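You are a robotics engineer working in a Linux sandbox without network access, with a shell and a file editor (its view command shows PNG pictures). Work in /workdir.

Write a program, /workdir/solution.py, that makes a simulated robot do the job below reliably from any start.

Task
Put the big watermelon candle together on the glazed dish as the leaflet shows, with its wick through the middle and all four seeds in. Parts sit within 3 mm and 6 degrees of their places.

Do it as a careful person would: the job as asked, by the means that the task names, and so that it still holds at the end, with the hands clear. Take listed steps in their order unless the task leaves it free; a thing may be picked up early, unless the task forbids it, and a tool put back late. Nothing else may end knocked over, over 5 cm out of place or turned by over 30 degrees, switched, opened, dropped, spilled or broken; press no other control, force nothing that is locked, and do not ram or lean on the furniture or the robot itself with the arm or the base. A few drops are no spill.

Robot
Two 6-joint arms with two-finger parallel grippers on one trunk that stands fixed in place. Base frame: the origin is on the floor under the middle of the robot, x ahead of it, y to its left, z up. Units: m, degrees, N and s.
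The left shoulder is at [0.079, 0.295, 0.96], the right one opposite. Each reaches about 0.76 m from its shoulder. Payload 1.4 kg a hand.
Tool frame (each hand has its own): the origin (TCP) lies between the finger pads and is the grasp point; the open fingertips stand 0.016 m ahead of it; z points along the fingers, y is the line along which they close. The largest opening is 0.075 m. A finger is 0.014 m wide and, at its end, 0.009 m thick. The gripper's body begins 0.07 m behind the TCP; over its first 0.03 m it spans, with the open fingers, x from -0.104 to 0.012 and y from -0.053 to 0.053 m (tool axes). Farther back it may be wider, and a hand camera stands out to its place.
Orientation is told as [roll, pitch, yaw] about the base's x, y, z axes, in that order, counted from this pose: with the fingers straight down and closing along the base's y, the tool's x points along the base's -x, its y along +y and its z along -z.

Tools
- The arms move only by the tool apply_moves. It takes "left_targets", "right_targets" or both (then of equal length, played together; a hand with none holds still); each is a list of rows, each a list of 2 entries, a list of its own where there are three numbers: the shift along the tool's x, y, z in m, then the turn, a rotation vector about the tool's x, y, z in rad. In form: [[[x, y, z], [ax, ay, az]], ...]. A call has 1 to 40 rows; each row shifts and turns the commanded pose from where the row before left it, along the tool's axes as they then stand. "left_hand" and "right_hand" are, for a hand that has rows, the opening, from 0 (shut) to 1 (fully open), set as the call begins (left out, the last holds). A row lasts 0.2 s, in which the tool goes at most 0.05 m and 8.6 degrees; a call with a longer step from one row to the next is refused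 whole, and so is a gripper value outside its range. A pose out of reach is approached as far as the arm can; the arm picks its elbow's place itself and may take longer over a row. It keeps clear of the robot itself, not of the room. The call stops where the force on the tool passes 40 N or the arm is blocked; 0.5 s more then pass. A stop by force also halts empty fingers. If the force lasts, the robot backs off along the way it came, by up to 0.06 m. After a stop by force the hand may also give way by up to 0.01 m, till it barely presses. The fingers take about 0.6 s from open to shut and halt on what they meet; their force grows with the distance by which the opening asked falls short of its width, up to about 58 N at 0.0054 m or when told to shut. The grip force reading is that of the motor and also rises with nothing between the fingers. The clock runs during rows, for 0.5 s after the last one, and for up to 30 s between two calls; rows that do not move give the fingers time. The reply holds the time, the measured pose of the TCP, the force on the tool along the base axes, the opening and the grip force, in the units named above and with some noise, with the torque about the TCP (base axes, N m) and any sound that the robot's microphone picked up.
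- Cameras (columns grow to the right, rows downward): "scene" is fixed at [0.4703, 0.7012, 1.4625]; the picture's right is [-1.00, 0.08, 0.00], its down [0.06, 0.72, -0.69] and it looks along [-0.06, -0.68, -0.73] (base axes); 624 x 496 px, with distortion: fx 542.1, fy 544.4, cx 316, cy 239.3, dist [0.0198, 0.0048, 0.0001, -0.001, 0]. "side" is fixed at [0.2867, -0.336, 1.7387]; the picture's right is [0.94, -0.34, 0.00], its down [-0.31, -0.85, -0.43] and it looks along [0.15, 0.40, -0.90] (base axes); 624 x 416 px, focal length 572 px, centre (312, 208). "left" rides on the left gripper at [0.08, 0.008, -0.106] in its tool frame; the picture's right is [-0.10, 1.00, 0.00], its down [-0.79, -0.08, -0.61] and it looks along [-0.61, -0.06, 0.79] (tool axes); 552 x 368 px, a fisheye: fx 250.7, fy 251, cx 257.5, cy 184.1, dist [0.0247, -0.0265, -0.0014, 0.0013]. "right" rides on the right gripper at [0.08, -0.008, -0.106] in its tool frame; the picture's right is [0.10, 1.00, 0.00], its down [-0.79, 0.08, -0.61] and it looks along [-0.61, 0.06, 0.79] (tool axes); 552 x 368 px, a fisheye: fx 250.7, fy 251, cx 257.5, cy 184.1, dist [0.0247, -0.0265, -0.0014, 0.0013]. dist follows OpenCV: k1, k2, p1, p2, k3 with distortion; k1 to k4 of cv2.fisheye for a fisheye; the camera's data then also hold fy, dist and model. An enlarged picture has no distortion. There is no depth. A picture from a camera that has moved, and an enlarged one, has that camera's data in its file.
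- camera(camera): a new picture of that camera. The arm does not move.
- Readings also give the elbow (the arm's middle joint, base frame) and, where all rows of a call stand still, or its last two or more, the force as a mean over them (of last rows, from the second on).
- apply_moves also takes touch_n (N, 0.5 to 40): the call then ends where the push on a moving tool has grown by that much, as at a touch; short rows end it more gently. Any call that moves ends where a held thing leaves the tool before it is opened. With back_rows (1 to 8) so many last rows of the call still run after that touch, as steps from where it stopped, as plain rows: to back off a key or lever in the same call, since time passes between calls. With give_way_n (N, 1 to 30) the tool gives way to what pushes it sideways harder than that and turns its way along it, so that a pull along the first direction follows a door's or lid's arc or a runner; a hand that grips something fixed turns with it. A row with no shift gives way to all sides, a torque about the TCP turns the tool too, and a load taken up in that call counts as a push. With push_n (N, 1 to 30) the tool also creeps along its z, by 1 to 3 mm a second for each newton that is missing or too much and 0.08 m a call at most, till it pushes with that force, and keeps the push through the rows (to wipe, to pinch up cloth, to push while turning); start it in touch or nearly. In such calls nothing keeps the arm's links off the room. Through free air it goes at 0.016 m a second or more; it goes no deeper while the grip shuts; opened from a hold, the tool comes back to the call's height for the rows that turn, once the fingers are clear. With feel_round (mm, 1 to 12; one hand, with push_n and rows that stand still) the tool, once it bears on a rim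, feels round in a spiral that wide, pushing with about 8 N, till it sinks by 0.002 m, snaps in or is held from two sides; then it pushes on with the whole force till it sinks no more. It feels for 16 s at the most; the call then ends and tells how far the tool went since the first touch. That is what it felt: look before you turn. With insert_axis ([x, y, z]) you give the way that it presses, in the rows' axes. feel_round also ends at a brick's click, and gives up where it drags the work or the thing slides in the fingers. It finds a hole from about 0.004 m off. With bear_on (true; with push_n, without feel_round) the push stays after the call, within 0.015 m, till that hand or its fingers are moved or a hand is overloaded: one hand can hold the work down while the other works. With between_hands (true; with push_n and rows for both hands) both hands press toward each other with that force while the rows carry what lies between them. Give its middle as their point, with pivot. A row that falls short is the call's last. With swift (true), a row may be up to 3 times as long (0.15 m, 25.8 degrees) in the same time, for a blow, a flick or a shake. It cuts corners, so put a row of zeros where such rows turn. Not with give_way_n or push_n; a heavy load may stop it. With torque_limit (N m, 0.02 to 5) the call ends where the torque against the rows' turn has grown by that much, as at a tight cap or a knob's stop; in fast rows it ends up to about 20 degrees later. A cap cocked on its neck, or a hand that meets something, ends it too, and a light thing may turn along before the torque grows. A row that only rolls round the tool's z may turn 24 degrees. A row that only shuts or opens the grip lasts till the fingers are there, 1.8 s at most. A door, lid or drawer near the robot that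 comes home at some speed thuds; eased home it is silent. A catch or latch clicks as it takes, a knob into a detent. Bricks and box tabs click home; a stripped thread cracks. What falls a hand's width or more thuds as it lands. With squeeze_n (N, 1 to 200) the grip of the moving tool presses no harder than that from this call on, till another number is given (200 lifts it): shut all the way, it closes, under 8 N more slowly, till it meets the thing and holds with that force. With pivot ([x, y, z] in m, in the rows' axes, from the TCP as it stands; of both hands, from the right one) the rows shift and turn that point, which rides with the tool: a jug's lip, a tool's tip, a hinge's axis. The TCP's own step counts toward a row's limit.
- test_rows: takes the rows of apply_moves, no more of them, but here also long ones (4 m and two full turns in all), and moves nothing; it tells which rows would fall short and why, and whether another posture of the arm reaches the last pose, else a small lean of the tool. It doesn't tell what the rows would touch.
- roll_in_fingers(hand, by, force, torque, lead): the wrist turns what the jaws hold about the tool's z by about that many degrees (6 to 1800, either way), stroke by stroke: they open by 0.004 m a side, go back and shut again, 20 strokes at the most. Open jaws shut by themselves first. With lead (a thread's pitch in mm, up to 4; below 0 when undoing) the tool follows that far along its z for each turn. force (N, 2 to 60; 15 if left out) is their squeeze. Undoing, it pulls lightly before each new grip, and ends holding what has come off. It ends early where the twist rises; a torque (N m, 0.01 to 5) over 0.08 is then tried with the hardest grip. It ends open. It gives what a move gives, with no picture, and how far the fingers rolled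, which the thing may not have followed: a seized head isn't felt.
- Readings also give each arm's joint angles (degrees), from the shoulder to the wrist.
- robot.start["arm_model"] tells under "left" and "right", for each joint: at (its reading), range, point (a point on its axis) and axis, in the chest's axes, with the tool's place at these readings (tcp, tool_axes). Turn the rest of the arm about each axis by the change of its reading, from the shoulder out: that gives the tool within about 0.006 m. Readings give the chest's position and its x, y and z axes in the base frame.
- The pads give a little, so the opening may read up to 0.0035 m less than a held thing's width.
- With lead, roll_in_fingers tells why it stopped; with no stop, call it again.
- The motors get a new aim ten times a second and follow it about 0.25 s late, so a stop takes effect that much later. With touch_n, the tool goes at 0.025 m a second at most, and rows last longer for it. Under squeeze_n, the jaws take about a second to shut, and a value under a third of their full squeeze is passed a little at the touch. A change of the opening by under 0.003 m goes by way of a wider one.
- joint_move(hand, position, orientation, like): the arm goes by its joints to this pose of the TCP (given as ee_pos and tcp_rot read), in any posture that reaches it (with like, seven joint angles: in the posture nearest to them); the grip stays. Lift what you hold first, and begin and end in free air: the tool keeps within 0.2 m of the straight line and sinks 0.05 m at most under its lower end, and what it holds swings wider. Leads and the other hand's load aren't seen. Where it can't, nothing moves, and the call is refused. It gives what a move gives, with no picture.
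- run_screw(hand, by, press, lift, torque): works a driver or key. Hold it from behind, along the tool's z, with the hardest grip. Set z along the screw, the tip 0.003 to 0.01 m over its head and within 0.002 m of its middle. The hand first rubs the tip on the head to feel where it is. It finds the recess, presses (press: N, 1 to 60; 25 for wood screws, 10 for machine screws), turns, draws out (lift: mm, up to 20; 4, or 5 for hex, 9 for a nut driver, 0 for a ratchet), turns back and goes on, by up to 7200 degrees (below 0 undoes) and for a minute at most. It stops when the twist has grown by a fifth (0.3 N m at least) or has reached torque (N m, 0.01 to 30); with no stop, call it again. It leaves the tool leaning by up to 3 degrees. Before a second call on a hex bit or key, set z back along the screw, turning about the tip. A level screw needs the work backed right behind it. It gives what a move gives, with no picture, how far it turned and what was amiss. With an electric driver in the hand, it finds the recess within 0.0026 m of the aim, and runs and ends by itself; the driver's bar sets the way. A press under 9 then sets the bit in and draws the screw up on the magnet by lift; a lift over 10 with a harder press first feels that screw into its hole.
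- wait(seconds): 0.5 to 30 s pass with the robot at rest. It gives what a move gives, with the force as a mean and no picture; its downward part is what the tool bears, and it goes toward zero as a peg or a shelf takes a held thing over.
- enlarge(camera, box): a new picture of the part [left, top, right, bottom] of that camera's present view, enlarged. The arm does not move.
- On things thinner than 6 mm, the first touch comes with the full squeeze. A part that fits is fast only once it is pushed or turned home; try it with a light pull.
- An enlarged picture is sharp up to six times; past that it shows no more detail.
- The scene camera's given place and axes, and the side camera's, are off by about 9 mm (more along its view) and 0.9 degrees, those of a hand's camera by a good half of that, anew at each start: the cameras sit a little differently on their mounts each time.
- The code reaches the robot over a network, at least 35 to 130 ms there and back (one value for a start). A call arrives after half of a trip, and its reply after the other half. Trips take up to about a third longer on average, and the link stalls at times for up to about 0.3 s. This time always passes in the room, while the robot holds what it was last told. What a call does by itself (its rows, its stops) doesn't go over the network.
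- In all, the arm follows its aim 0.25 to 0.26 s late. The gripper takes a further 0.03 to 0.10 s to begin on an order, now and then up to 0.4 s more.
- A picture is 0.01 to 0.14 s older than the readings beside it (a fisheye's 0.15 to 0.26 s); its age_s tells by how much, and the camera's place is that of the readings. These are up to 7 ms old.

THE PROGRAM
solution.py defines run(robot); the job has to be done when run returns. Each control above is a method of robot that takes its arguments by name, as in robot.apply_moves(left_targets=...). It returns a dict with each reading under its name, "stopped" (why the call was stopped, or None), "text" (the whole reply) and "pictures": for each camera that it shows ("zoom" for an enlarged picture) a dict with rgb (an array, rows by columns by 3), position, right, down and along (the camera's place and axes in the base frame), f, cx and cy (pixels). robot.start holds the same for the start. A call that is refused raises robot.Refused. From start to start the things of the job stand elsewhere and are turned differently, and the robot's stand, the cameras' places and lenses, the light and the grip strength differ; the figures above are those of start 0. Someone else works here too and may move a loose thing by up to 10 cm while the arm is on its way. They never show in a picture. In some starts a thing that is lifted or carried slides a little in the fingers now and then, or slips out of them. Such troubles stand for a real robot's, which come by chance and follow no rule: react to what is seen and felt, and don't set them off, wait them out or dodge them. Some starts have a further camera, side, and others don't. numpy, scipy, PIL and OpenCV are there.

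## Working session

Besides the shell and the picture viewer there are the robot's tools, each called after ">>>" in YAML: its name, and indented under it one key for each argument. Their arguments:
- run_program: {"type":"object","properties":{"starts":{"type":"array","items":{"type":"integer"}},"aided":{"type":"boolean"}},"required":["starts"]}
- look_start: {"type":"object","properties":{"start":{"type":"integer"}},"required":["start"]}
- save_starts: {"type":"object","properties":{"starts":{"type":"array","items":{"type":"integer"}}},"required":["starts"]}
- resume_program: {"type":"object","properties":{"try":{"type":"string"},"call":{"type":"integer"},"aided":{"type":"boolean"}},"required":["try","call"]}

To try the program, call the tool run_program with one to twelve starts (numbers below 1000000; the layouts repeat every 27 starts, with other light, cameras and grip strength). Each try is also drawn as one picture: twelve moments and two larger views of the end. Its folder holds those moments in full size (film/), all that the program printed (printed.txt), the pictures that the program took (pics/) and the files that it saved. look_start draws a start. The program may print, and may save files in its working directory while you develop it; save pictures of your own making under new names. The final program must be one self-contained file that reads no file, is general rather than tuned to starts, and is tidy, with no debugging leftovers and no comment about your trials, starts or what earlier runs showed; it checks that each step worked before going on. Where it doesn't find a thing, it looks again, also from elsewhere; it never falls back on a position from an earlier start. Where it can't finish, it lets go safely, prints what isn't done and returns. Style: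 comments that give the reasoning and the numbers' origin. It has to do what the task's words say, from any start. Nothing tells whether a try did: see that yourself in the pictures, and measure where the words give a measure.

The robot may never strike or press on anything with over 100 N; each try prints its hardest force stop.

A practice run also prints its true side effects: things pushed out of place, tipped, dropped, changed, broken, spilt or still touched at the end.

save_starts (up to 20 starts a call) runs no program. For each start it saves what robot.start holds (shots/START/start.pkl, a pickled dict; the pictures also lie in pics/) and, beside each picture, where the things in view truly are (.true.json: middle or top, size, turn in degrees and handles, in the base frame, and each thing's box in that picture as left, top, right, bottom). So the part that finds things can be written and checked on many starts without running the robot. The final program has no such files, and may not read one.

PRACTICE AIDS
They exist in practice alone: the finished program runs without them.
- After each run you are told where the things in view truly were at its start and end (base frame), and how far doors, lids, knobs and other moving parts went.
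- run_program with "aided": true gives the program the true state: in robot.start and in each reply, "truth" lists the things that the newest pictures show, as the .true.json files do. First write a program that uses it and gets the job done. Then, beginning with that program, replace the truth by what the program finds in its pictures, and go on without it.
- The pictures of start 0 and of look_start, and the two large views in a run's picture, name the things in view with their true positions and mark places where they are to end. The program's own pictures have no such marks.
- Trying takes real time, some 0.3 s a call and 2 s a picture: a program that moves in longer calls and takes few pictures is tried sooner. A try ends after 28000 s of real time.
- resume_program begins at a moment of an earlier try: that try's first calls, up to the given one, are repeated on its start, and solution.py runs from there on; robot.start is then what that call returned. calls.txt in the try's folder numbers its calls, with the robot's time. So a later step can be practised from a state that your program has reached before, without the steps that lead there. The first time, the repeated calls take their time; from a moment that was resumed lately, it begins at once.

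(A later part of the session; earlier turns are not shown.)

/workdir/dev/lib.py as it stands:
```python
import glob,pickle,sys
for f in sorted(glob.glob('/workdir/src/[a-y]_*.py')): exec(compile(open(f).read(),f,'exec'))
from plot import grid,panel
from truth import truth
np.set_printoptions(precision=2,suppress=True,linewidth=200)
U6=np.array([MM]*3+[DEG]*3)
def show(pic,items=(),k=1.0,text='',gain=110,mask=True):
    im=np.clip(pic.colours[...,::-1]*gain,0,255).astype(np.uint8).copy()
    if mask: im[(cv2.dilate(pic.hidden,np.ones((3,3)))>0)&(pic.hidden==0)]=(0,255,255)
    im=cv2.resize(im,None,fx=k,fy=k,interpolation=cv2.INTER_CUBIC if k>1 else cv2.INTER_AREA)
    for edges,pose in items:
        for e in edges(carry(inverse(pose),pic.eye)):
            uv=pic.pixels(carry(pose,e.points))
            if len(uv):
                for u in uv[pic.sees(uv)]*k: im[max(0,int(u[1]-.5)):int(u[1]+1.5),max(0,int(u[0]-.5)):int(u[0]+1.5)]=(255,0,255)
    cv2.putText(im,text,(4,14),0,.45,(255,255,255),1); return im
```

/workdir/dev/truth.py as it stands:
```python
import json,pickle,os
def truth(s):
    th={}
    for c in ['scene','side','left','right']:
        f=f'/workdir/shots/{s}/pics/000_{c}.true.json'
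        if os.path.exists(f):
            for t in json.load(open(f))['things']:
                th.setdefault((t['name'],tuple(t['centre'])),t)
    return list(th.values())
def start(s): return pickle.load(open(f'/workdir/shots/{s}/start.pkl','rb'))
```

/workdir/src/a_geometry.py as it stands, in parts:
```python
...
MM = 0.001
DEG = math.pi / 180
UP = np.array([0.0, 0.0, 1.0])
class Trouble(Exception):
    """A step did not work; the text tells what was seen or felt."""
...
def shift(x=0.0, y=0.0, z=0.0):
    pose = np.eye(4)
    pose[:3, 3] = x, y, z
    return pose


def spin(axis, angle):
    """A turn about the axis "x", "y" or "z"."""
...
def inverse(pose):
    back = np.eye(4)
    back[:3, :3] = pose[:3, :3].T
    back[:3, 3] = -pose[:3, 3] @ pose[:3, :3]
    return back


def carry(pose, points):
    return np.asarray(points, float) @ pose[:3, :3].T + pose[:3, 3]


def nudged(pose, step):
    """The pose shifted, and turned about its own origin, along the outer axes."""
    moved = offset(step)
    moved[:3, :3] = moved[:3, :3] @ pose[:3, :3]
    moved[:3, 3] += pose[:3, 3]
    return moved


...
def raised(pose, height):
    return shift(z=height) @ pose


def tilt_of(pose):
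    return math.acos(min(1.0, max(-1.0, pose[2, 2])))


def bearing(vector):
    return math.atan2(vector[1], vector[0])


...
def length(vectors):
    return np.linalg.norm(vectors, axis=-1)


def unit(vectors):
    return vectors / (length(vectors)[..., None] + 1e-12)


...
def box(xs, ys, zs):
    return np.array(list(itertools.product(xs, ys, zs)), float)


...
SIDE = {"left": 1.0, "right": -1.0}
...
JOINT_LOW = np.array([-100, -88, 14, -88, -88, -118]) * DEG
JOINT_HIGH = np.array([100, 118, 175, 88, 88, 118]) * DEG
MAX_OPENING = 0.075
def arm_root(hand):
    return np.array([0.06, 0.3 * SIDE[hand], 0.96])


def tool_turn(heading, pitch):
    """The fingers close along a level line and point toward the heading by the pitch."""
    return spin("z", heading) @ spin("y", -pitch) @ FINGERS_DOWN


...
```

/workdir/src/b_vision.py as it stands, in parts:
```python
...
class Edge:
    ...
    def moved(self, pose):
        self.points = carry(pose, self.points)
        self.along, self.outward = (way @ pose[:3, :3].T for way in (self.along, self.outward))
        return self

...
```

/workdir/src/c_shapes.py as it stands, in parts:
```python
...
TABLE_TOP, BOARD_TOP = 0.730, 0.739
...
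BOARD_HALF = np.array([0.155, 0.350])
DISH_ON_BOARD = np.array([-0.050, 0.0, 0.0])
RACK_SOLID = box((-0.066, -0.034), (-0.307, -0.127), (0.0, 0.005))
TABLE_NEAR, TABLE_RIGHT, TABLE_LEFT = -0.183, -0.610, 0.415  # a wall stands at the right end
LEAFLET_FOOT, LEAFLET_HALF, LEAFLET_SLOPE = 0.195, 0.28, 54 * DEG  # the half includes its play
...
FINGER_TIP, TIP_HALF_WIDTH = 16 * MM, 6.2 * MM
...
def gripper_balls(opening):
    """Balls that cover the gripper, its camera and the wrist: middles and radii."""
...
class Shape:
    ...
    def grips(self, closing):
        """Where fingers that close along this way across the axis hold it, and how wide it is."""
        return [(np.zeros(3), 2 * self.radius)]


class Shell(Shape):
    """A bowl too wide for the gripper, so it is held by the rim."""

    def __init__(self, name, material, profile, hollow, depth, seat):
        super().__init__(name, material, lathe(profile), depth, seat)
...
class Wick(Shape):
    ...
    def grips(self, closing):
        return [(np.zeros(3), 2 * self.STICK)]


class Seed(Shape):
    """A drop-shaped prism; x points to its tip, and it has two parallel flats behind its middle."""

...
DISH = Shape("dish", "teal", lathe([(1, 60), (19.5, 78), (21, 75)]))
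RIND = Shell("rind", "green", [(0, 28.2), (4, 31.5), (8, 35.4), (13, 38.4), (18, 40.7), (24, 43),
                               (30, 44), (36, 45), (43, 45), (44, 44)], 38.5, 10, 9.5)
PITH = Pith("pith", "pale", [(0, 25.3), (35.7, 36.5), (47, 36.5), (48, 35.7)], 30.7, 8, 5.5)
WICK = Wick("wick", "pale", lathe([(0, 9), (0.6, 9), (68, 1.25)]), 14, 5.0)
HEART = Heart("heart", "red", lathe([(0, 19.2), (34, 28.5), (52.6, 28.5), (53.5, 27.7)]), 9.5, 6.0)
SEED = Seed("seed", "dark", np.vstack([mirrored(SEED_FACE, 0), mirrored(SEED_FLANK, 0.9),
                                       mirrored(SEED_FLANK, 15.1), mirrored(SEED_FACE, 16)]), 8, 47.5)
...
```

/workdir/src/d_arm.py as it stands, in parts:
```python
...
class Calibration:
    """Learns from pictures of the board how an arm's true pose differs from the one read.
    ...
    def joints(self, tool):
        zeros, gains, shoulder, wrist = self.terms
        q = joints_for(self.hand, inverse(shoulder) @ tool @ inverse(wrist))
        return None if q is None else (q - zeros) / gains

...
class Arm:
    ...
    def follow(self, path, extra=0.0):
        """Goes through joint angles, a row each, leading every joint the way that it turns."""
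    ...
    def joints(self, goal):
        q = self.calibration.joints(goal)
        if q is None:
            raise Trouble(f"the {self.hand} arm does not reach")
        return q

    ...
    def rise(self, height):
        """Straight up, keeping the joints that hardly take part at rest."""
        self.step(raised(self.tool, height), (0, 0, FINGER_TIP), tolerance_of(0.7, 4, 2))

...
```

```bash
cd /workdir/src && cat > e_room.py <<'E'
# ---------------------------------------------------------------------------------------------
# What stands where
# ---------------------------------------------------------------------------------------------

PARKING = {hand: shift(0.25, 0.38 * side, 1.0) @ tool_turn(0, 8 * DEG) for hand, side in SIDE.items()}
CHEST_FRONT = 0.15


class Part:
    def __init__(self, shape, pose):
        self.shape, self.pose = shape, pose
        self.base = None  # the part that it sits on, once it is in the candle

    @property
    def solid(self):
        return carry(self.pose, self.shape.solid)

    @property
    def middle(self):
        return carry(self.pose, self.shape.middle)

    @property
    def top(self):
        return self.solid[:, 2].max()

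    def posts(self):
        """Upright cylinders that cover it: x, y, radius and top."""
        shape = self.shape
        radius = 2 * MM if shape is WICK else shape.radius
        if is_upright(self.pose):
            return [(*carry(self.pose, [0, 0, shape.height])[:2], radius, self.top)]
        axis = carry(self.pose, np.linspace([0, 0, 0], [0, 0, shape.height], 7))
        return [(x, y, radius, min(z + radius, self.top)) for x, y, z in axis]


def is_upright(pose):
    """A part across the board's edge leans by some degrees; one that has fallen, by far more."""
    return tilt_of(pose) < 15 * DEG


def beyond(sideways, upward):
    """The distance to a block, from those to its side and its top; below zero inside."""
    return (np.hypot(np.maximum(sideways, 0), np.maximum(upward, 0))
            + np.minimum(np.maximum(sideways, upward), 0))


class Room:
    def __init__(self, board):
        self.board = board                            # the middle of the board's top
        self.leaflet = shift(*board + [LEAFLET_FOOT, 0, TABLE_TOP - BOARD_TOP])  # its foot's line
        self.dish = Part(DISH, shift(*board + DISH_ON_BOARD))
        self.parts = [self.dish]

    def level_at(self, points):
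        """The height of the board or the table under the points."""
        on_board = (np.abs(points[..., :2] - self.board[:2]) < BOARD_HALF).all(-1)
        return np.where(on_board, BOARD_TOP, TABLE_TOP)

    def posts(self, but=None):
        return np.array([post for part in self.parts if part is not but for post in part.posts()])

    def off_rack(self, points):
        corners = RACK_SOLID[:, :2] + self.board[:2]
        return np.maximum(corners.min(0) - points[..., :2], points[..., :2] - corners.max(0)).max(-1)

    def clearance(self, points, posts):
        """Each point's distance to the furniture, the robot's chest and the posts."""
        local, z = points - self.board, points[:, 2]
        x, y, up = carry(inverse(self.leaflet), points).T
        off_leaflet = np.maximum(up * math.cos(LEAFLET_SLOPE) - x * math.sin(LEAFLET_SLOPE),
                                 np.abs(y) - LEAFLET_HALF)
        off_posts = beyond(length(points[:, None, :2] - posts[:, :2]) - posts[:, 2],
                           z[:, None] - posts[:, 3])
        return np.minimum.reduce([
            z - TABLE_TOP, beyond((np.abs(local[:, :2]) - BOARD_HALF).max(1), local[:, 2]),
            beyond(self.off_rack(points), local[:, 2] - RACK_SOLID[:, 2].max()), off_leaflet,
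            local[:, 1] - TABLE_RIGHT, points[:, 0] - CHEST_FRONT, off_posts.min(1)])

    def free_places(self, part):
        """Well spread places on the board with room for the part and the fingers round it."""
        reach = part.shape.radius if is_upright(part.pose) else part.shape.height / 2 + 0.01
        limit = BOARD_HALF - reach - 0.012
        places = box(*(np.arange(-half, half, 0.012) for half in limit), (0,)) + self.board
        posts = self.posts(but=part)
        room = np.minimum((length(places[:, None, :2] - posts[:, :2]) - posts[:, 2]).min(1),
                          self.off_rack(places) + 0.01)
        places = places[room > reach + 0.024]
        far = [length(places[:, :2] - arm_root(hand)[:2]) for hand in SIDE]
        # Some that both arms reach, and some at each arm's best distance.
        chosen = []
        for cost, count in ((np.maximum(*far), 4), (abs(far[0] - 0.38), 2), (abs(far[1] - 0.38), 2)):
            cost = cost + 0.1 * length(places - part.middle)
            for _ in range(count):
                apart = [i for i in np.argsort(cost)
                         if all(length(places[i] - other) > 0.05 for other in chosen)]
                chosen += [places[i] for i in apart[:1]]
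        return chosen


E
cat > f_planner.py <<'E'
# ---------------------------------------------------------------------------------------------
# Choosing holds and ways
# ---------------------------------------------------------------------------------------------

HEADINGS = np.arange(24) * 15 * DEG
PITCH_STEP, STEEPEST = 7.5 * DEG, 54 * DEG
FINGER_ROOM = 8 * MM  # between each open finger and the part
LET_GO = 4 * MM       # how far each finger opens to let go
HOVER = 12 * MM       # how far the fingertips stay over a part while the camera checks it


def lowest_tip(tool):
    return carry(tool, box((-TIP_HALF_WIDTH, TIP_HALF_WIDTH), (0,), (FINGER_TIP,)))[:, 2].min()


def standing_at(place, turn, shape):
    """The pose with this attitude in which the shape rests with its middle over the place."""
    pose = turn.copy()
    pose[:3, 3] = place - carry(turn, shape.middle) + turn[:3, 3]
    return raised(pose, place[2] - carry(pose, shape.solid)[:, 2].min())


class Hold:
    """A way to hold a part. Only an exact hold leaves it so that it can go into the candle."""

    def __init__(self, arm, grip, width, style, exact, cost):
        self.arm, self.grip, self.width = arm, grip, width  # grip: the tool in the part's frame
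        self.style, self.exact, self.cost = style, exact, cost
        self.opening = min(MAX_OPENING, width + 2 * FINGER_ROOM)


class Planner:
    """Weighs moves in the room as it stands, leaving out the part that is to be moved."""

    DETOUR = 5.0  # what putting a part down on the way costs, in the units of strain()

    def __init__(self, room, arms, part=None):
        self.room, self.arms, self.part = room, arms, part
        self.posts = room.posts(but=part)
        self.known = {}

    def clearance(self, arm, tool, opening, load=None):
        """The least distance of the gripper, and the points of its load, from anything."""
        middles, radii = gripper_balls(opening)
        if load is not None:
            middles, radii = np.vstack([middles, load]), np.append(radii, np.zeros(len(load)))
        middles = carry(tool, middles)
        other = carry(PARKING["left" if arm.hand == "right" else "right"], [-0.02, 0, -0.1])
        off_other = length(middles - other) - 0.15
        return (np.minimum(self.room.clearance(middles, self.posts), off_other) - radii).min()

    @staticmethod
    def joint_strain(arm, tool):
        """Grows toward the joints' limits and a straight elbow, where leads find no room."""
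        q = arm.calibration.joints(tool)
        if q is None:
            return math.inf
        margins = np.minimum(q - JOINT_LOW, JOINT_HIGH - q) / DEG - [0, 0, 12, 0, 0, 0]
        if margins.min() < 4:
            return math.inf
        return np.sum((np.maximum(0, [12, 12, 28, 12, 12, 12] - margins) / [6, 6, 14, 6, 6, 6]) ** 2)

    def strain(self, arm, tool, opening, rise):
        """The cost of coming down by the rise to this pose; 1 is a small drawback."""
        key = (arm.hand, round(opening, 3), round(rise, 2), (np.round(tool, 4) + 0.0).tobytes())
        if key not in self.known:
            cost = self.joint_strain(arm, tool)
            if cost < math.inf:
                cost = max(cost, self.joint_strain(arm, raised(tool, rise + 0.005)))
            if cost < math.inf:
                # The pose itself may be tight by design; a little higher it should not be.
                tight, above = (self.clearance(arm, raised(tool, up), opening) for up in (0, 5 * MM))
                lean = math.acos(min(1.0, -tool[2, 2]))
                cost += ((max(0, 5 * MM - above) / (2 * MM)) ** 2 + (lean / (28 * DEG)) ** 2
                         if tight > 0 else math.inf)
            self.known[key] = cost
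        return self.known[key]

    # Holds

    @staticmethod
    def grip(heading, pitch, point, tip_height):
        """The tool's pose in a part's frame with the pads on the line up from the point."""
        tool = tool_turn(heading, pitch)
        # The middle of the pad's area on the part moves to its back edge as the tool leans.
        tool[:3, 3] = point - carry(tool, [3 * MM * math.sin(pitch), 0, 12.5 * MM])
        return raised(tool, tip_height - lowest_tip(tool))

    def _grips(self, shape, pose):
        """Grips across the part's axis: the grip, its width, its style, and if it is exact."""
        upright = is_upright(pose)
        if upright:
            headings = HEADINGS - (bearing(pose[:, 0]) if shape.is_round else 0)
            depths = [shape.depth]
        else:  # the fingers close along the one level line across the axis
            level = np.cross(UP, pose[:3, 2]) @ pose[:3, :3]
            headings = bearing(level) + np.array([-90, 90]) * DEG
            depths = [k * shape.depth for k in (1, 2, 3) if k * shape.depth < 0.65 * shape.height]
        for heading, notch in itertools.product(headings, range(-20, 21)):
            turn = tool_turn(heading, notch * PITCH_STEP)
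            if (pose @ turn)[2, 2] > -math.cos(STEEPEST):
                continue
            exact = upright and (shape.is_round or abs(turn[1, 1]) > 0.99)
            for side, (point, width) in enumerate(shape.grips(turn[:3, 1])):
                for depth in depths:
                    yield (self.grip(heading, notch * PITCH_STEP, point, shape.height - depth),
                           width, (notch, side), exact)

    def _rough_grips(self, shape, pose):
        """Grips at the middle of a fallen part from any side, only to bring it nearer."""
        solid = carry(pose, shape.solid)
        for heading, notch in itertools.product(HEADINGS[::2], range(7)):
            closing = tool_turn(heading, 0)[:3, 1]
            across, middle = solid @ closing, carry(pose, shape.middle)
            if shape is not WICK and np.ptp(across) < MAX_OPENING - 12 * MM:
                middle += closing * ((across.max() + across.min()) / 2 - middle @ closing)
                tool = self.grip(heading, notch * PITCH_STEP, middle, middle[2] - 6 * MM)
                yield inverse(pose) @ tool, np.ptp(across), None, False

    def holds(self, shape, pose, only_exact=False):
        """The holds that can be taken of a shape at this pose, the best first."""
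        grips = list(self._grips(shape, pose))
        if not is_upright(pose):
            grips += self._rough_grips(shape, pose)
        top, holds = carry(pose, shape.solid)[:, 2].max(), []
        for grip, width, style, exact in grips:
            if only_exact and not exact:
                continue
            tool, cost = pose @ grip, 0.0 if exact else 1.0 if style else 3.0
            if not is_upright(pose):
                # Low things are taken with the fingertips just over the ground.
                lift = self.room.level_at(tool[:3, 3]) + 1 * MM - lowest_tip(tool)
                if lift > 6 * MM:
                    continue
                tool, cost = raised(tool, max(lift, 0)), cost + max(lift, 0) / (3 * MM)
            for arm in self.arms:
                hold = Hold(arm, inverse(pose) @ tool, width, style, exact, cost)
                hold.cost += self.strain(arm, tool, hold.opening, top + HOVER - lowest_tip(tool))
                if hold.cost < math.inf:
                    holds.append(hold)
        holds.sort(key=lambda hold: hold.cost)
        if shape.is_round and is_upright(pose):  # here the headings differ in little but their cost
            seen = collections.Counter()
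            holds = [hold for hold in holds if not seen.update([(hold.arm, hold.style)])
                     and seen[hold.arm, hold.style] <= 2]
        return holds

    # Transfers

    def _best(self, holds, ends, rise, weight=1.0, limit=math.inf):
        """The cheapest (cost, hold, end) of the holds and the (pose, cost) ends."""
        best = (limit, None, None)
        for hold, (end, cost) in itertools.product(holds, ends):
            cost += hold.cost
            if cost < best[0]:
                cost += weight * self.strain(hold.arm, end @ hold.grip, hold.width + 2 * LET_GO, rise)
                if cost < best[0]:
                    best = (cost, hold, end)
        return best

    def _finish(self, pose, goals, rise):
        """Straight into the candle, where strain counts double as it needs the finest aim."""
        holds = self.holds(self.part.shape, pose, only_exact=True)
        return self._best(holds, goals(pose), rise, 2.0)

    def _turned(self, place, attitude):
        return [standing_at(place, spin("z", turn) @ attitude, self.part.shape) for turn in HEADINGS]

    @staticmethod
    def _tilted(pose, tilt):
        """The pose's attitude, tipped in its own upright plane till it has the tilt."""
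        axis = unit(np.cross(UP, pose[:3, 2]))
        return nudged(pose, np.append(np.zeros(3), axis * (tilt - tilt_of(pose))))

    def _erect(self, pose, place):
        holds = [hold for hold in self.holds(self.part.shape, pose) if hold.style]
        return self._best(holds, [(end, 0) for end in self._turned(place, self._tilted(pose, 0))], HOVER)

    def transfer(self, goals, rise):
        """The next move of the part: the hold, the pose to take it to, and if that is a goal.

        goals(pose) lists the (pose, cost) ends in the candle for the part at that pose, which are
        come down to by the rise. A part that no single hold takes there, or only a poor one, is
        first put down where it can be taken better.
        """
        shape, pose = self.part.shape, self.part.pose
        cost, hold, end = self._finish(pose, goals, rise) if is_upright(pose) else (math.inf, None, None)
        if cost < self.DETOUR + 3:
            return hold, end, True
        holds, places, ends = self.holds(shape, pose), self.room.free_places(self.part), []
        for place in places:
            onward = None
            for stop in self._turned(place, self._tilted(pose, 0)):
                if onward is None or not shape.is_round:
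                    onward = self._finish(stop, goals, rise)[0]
                # Where the candle is not reached from there either, a further stop will follow.
                ends.append((stop, self.DETOUR + min(onward, 30 + 20 * length(place - self.room.board))))
        detour = self._best([each for each in holds if each.style], ends, HOVER, limit=cost)
        if detour[1] is None and hold is None and not is_upright(pose):
            # It can't be stood up from where it is: lay it down where and how it can be.
            lying = self._tilted(pose, shape.lying_tilt(pose))
            ends = [(stop, self._erect(stop, place)[0]) for place in places[::2]
                    for stop in self._turned(place, lying)[::2]]
            detour = self._best(holds, ends, HOVER)
        if detour[1] is not None:
            return detour[1], detour[2], False
        if hold is None:
            raise Trouble(f"there is no way to take the {shape.name}")
        return hold, end, True

    # Ways

    def _via(self, arm, tool, height, pull):
        """The joints for the pose at a height, drawn toward the shoulder as far as is needed."""
        inward = unit((arm_root(arm.hand) - tool[:3, 3]) * [1, 1, 0])
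        for more in np.arange(0, 0.12, 0.005):
            via = shift(*inward * (pull + more)) @ raised(tool, height - tool[2, 3])
            if self.joint_strain(arm, via) < math.inf:
                return arm.calibration.joints(via)
        return None

    def route(self, arm, goal, opening):
        """Joint angles to pass on the lowest way to the goal that keeps 2 cm from everything.

        Low, because a part that slips out of the fingers should not fall far.
        """
        load = None
        if arm.held:
            solid = arm.held.shape.solid
            load = carry(arm.in_hand, solid[::6 if len(solid) > 50 else 1])

        def room_along(start, end):
            shares = np.linspace(0, 1, 2 + int(np.abs(end - start).max() / (2 * DEG)))
            return min(self.clearance(arm, arm.calibration.tool(start + share * (end - start)),
                                      opening, load) for share in shares)

        start, end = arm.links, arm.joints(goal)
        at_start, at_end = room_along(start, start), room_along(end, end)
        if np.abs(end - start).max() < 3 * DEG and room_along(start, end) > 3 * MM:
            return [end]
        if room_along(start, end) > 0.025:
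            return [end]
        heights = np.arange(min(arm.tool[2, 3], goal[2, 3]) + 0.015, 1.06, 0.015)
        for pull, height in sorted(itertools.product((0, 0.04, 0.09), heights), key=sum):
            vias = [self._via(arm, tool, max(height, tool[2, 3]), pull) for tool in (arm.tool, goal)]
            if (vias[0] is not None and vias[1] is not None and room_along(*vias) > 0.02
                    and room_along(start, vias[0]) > min(at_start, 0.01) - 4 * MM
                    and room_along(vias[1], end) > min(at_end, 0.01) - 4 * MM):
                return [q for q, near in zip(vias, (start, end))
                        if np.abs(q - near).max() > 0.5 * DEG] + [end]
        raise Trouble(f"there is no free way for the {arm.hand} arm")


E
sed -i '1i import collections' a_geometry.py
python3 - <<'E'
s=open('c_shapes.py').read()
s=s.replace('''        return [(np.zeros(3), 2 * self.radius)]

''','''        return [(np.zeros(3), 2 * self.radius)]

    def lying_tilt(self, pose):
        """The tilt at which it is laid down after it was found fallen at the pose."""
        return tilt_of(pose)

''',1)
s=s.replace('''        return [(np.zeros(3), 2 * self.STICK)]
''','''        return [(np.zeros(3), 2 * self.STICK)]

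    def lying_tilt(self, pose):
        return math.pi / 2 + math.asin((self.DISC - self.STICK) / self.height)
''',1)
open('c_shapes.py','w').write(s)
E
cd ../dev; cat > plan1.py <<'E'
from lib import *
import time
SH={'rind':RIND,'pith':PITH,'heart':HEART,'wick':WICK,'seed':SEED}
class FA:
    def __init__(s,h): s.hand=h; s.calibration=Calibration(h,np.eye(4)); s.held=None
def room_of(s):
    T=truth(s); D=[t for t in T if 'dish' in t['name']]; D=D[0]['centre'] if D else (0.385,0.08)
    room=Room(np.array([D[0]+.05,D[1],BOARD_TOP]))
    for t in T:
        k=[k for k in SH if k in t['name']]
        if k:
            sh=SH[k[0]]; R=spin('z',t['yaw']*DEG)
            if t['tilt']>5: print('tilted',t)
            room.parts.append(Part(sh,shift(*t['centre'])@R@spin('y',t['tilt']*DEG*(t['tilt']>5))@shift(z=-sh.height/2)))
    return room
def desc(T): return f"({math.degrees(bearing(T[:3,1])-math.pi/2+2*math.pi*(bearing(T[:3,1])<-math.pi/2)):.0f},{math.degrees(math.asin(-T[2,0])):.0f})"
if __name__=='__main__':
  for s in map(int,sys.argv[1:]):
    room=room_of(s); arms=[FA('left'),FA('right')]; base=room.dish; t0=time.time(); out=[]; used=[]
    for sh in (RIND,PITH,WICK,HEART,SEED,SEED,SEED,SEED):
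        part=[p for p in room.parts if p.shape is sh and p.base is None][0]
        seat=base.pose@shift(z=sh.seat); seat=shift(*seat[:3,3])
        if sh is SEED: G=[base.pose@spin('z',k*math.pi/2)@shift(HEART.POCKET_RADIUS,0,sh.seat)@spin('z',math.pi) for k in range(4)]; goals=lambda pose:[(g,0) for g in G if all(length(g[:3,3]-u)>.005 for u in used)]
        else: goals=lambda pose:[(seat@spin('z',bearing(pose[:,0])+h),0) for h in HEADINGS]
        txt=sh.name+':'
        for k in range(4):
            try: hold,end,fin=Planner(room,arms,part).transfer(goals,{RIND:.02,PITH:.047,WICK:.051,HEART:.075,SEED:.012}[sh])
            except Trouble as e: txt+=' FAIL'; end=goals(part.pose)[0][0]; part.pose=end; break
            txt+=f' {hold.arm.hand[0]}{desc(part.pose@hold.grip)}>{desc(end@hold.grip)}'; part.pose=end
            if fin: break
        part.base=base; used.append(end[:3,3]); out.append(txt)
        if sh in(RIND,PITH,HEART): base=part
    print(s,f'{time.time()-t0:.0f}s',' | '.join(out))
E
export OMP_NUM_THREADS=1; python3 plan1.py 0 1 2 3 5 7 9 > /tmp/a.txt & python3 plan1.py 10 12 14 22 24 26 > /tmp/b.txt; wait; cat /tmp/a.txt /tmp/b.txt
```

```text
0 18s rind: l(0,-0)>(15,-0) | pith: l(0,-0)>(30,-0) | wick: l(0,-0)>(75,-0) | heart: r(15,37)>(15,37) | seed: r(31,37)>(106,37) l(-149,-0)>(-82,-0) | seed: r(47,30)>(8,30) | seed: r(126,-22)>(-82,-22) | seed: r(18,37)>(8,37)
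1 2s rind: l(15,-0)>(15,-0) | pith: l(0,-0)>(0,-0) | wick: l(-150,-0)>(-135,-0) | heart: l(-30,22)>(-30,22) | seed: r(81,-0)>(149,-0) | seed: r(-36,22)>(59,22) | seed: r(10,7)>(59,7) | seed: r(-77,-0)>(149,-0)
2 20s rind: l(-120,-7)>(-150,-7) | pith: l(15,-15)>(75,-15) | wick: r(15,30)>(15,30) | heart: r(15,30)>(15,30) | seed: l(-100,30)>(-83,30) | seed: r(105,-0)>(-83,-0) | seed: r(-41,7)>(7,7) | seed: r(0,30)>(0,30) r(75,15)>(7,15)
3 2s rind: l(45,-0)>(45,-0) | pith: l(0,-0)>(0,-0) | wick: l(90,-0)>(-135,-0) | heart: r(135,-7)>(165,-7) | seed: r(17,30)>(81,30) | seed: l(-62,-0)>(-99,-0) | seed: r(20,7)>(-9,7) | seed: r(-13,22)>(-9,22)
5 2s rind: l(15,-0)>(15,-0) | pith: l(0,-0)>(30,-0) | wick: l(105,-7)>(-150,-7) | heart: l(-135,-15)>(-150,-15) | seed: l(-77,37)>(30,37) | seed: r(-23,-0)>(-60,-0) | seed: r(110,-0)>(-60,-0) | seed: r(-83,15)>(30,15)
7 19s rind: l(75,-0)>(-15,-0) | pith: l(0,-0)>(0,-0) | wick: l(0,-0)>(45,-0) | heart: r(0,30)>(0,30) | seed: l(-71,45)>(9,45) | seed: r(77,22)>(99,22) | seed: r(116,7)>(9,7) | seed: r(86,7)>(99,7)
tilted {'name': 'short wick', 'centre': [0.677, 0.081, 0.757], 'size': [0.018, 0.018, 0.068], 'yaw': 174.0, 'tilt': 54, 'foot_top_z': [0.729, 0.785], 'box': [206, 241, 235, 271]}
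9 6s rind: l(30,-0)>(30,-0) | pith: l(0,-0)>(0,-0) | wick: l(-6,47)>(-6,-7) l(0,0)>(45,0) | heart: r(0,-7)>(-75,-7) | seed: l(89,-30)>(-139,-30) | seed: r(27,7)>(-49,7) | seed: r(71,7)>(41,7) | seed: r(-108,-0)>(-49,-0)
10 47s rind: l(0,-0)>(60,-0) | pith: l(30,-7)>(75,-7) | wick: l(0,22)>(-30,22) | heart: r(90,-15)>(150,-15) | seed: r(23,30)>(23,30) r(-37,15)>(-19,15) | seed: r(50,45)>(71,45) | seed: r(4,22)>(-41,22) r(79,22)>(71,22) | seed: r(-99,22)>(-19,22)
12 5s rind: l(105,-7)>(45,-7) | pith: r(45,45)>(45,45) | wick: l(-15,45)>(-15,45) | heart: r(0,22)>(45,22) | seed: l(-2,-7)>(81,-7) | seed: r(65,30)>(81,30) | seed: r(-83,22)>(-9,22) | seed: r(97,30)>(-9,30)
tilted {'name': 'wax melon heart', 'centre': [0.374, -0.327, 0.755], 'size': [0.057, 0.057, 0.054], 'yaw': -136.0, 'tilt': 75, 'foot_top_z': [0.714, 0.796], 'box': [142, 126, 181, 163]}
14 22s rind: l(0,-0)>(0,-0) | pith: l(0,-0)>(0,-0) | wick: l(75,-0)>(75,-0) | heart: r(44,30)>(-76,-45) l(75,-8)>(75,-8) | seed: l(31,-0)>(-76,-0) | seed: r(13,7)>(14,7) | seed: r(-16,22)>(14,22) | seed: r(3,-0)>(3,-0) l(3,-0)>(-76,-0)
tilted {'name': 'wax seed', 'centre': [0.704, 0.147, 0.733], 'size': [0.015, 0.008, 0.016], 'yaw': 91.0, 'tilt': 90, 'foot_top_z': [0.727, 0.74], 'box': [193, 370, 206, 382]}
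22 50s rind: l(75,-0)>(75,-0) | pith: l(0,-0)>(60,-0) | wick: l(-15,45)>(-15,45) | heart: r(0,22)>(45,22) | seed: l(0,45)>(30,45) l(-59,45)>(-149,-45) l(31,7)>(-2,8) | seed: l(-63,22)>(-2,22) | seed: l(-35,30)>(-92,30) | seed: r(-109,-15)>(101,-15) l(-79,15)>(-92,15)
24 2s rind: l(0,-0)>(0,-0) | pith: l(0,-0)>(0,-0) | wick: l(0,-0)>(0,-0) | heart: r(120,-15)>(-60,-15) | seed: l(-28,7)>(-24,7) | seed: l(50,-0)>(-114,-0) | seed: r(120,22)>(66,22) | seed: r(-34,-7)>(156,-7)
26 44s rind: l(0,-0)>(0,-0) | pith: l(0,-0)>(0,-0) | wick: l(-15,30)>(-15,30) | heart: r(0,30)>(45,30) | seed: FAIL | seed: l(-86,7)>(21,7) | seed: r(-84,22)>(21,22) | seed: r(102,-0)>(-63,-0) l(-63,-0)>(-69,-0)
```

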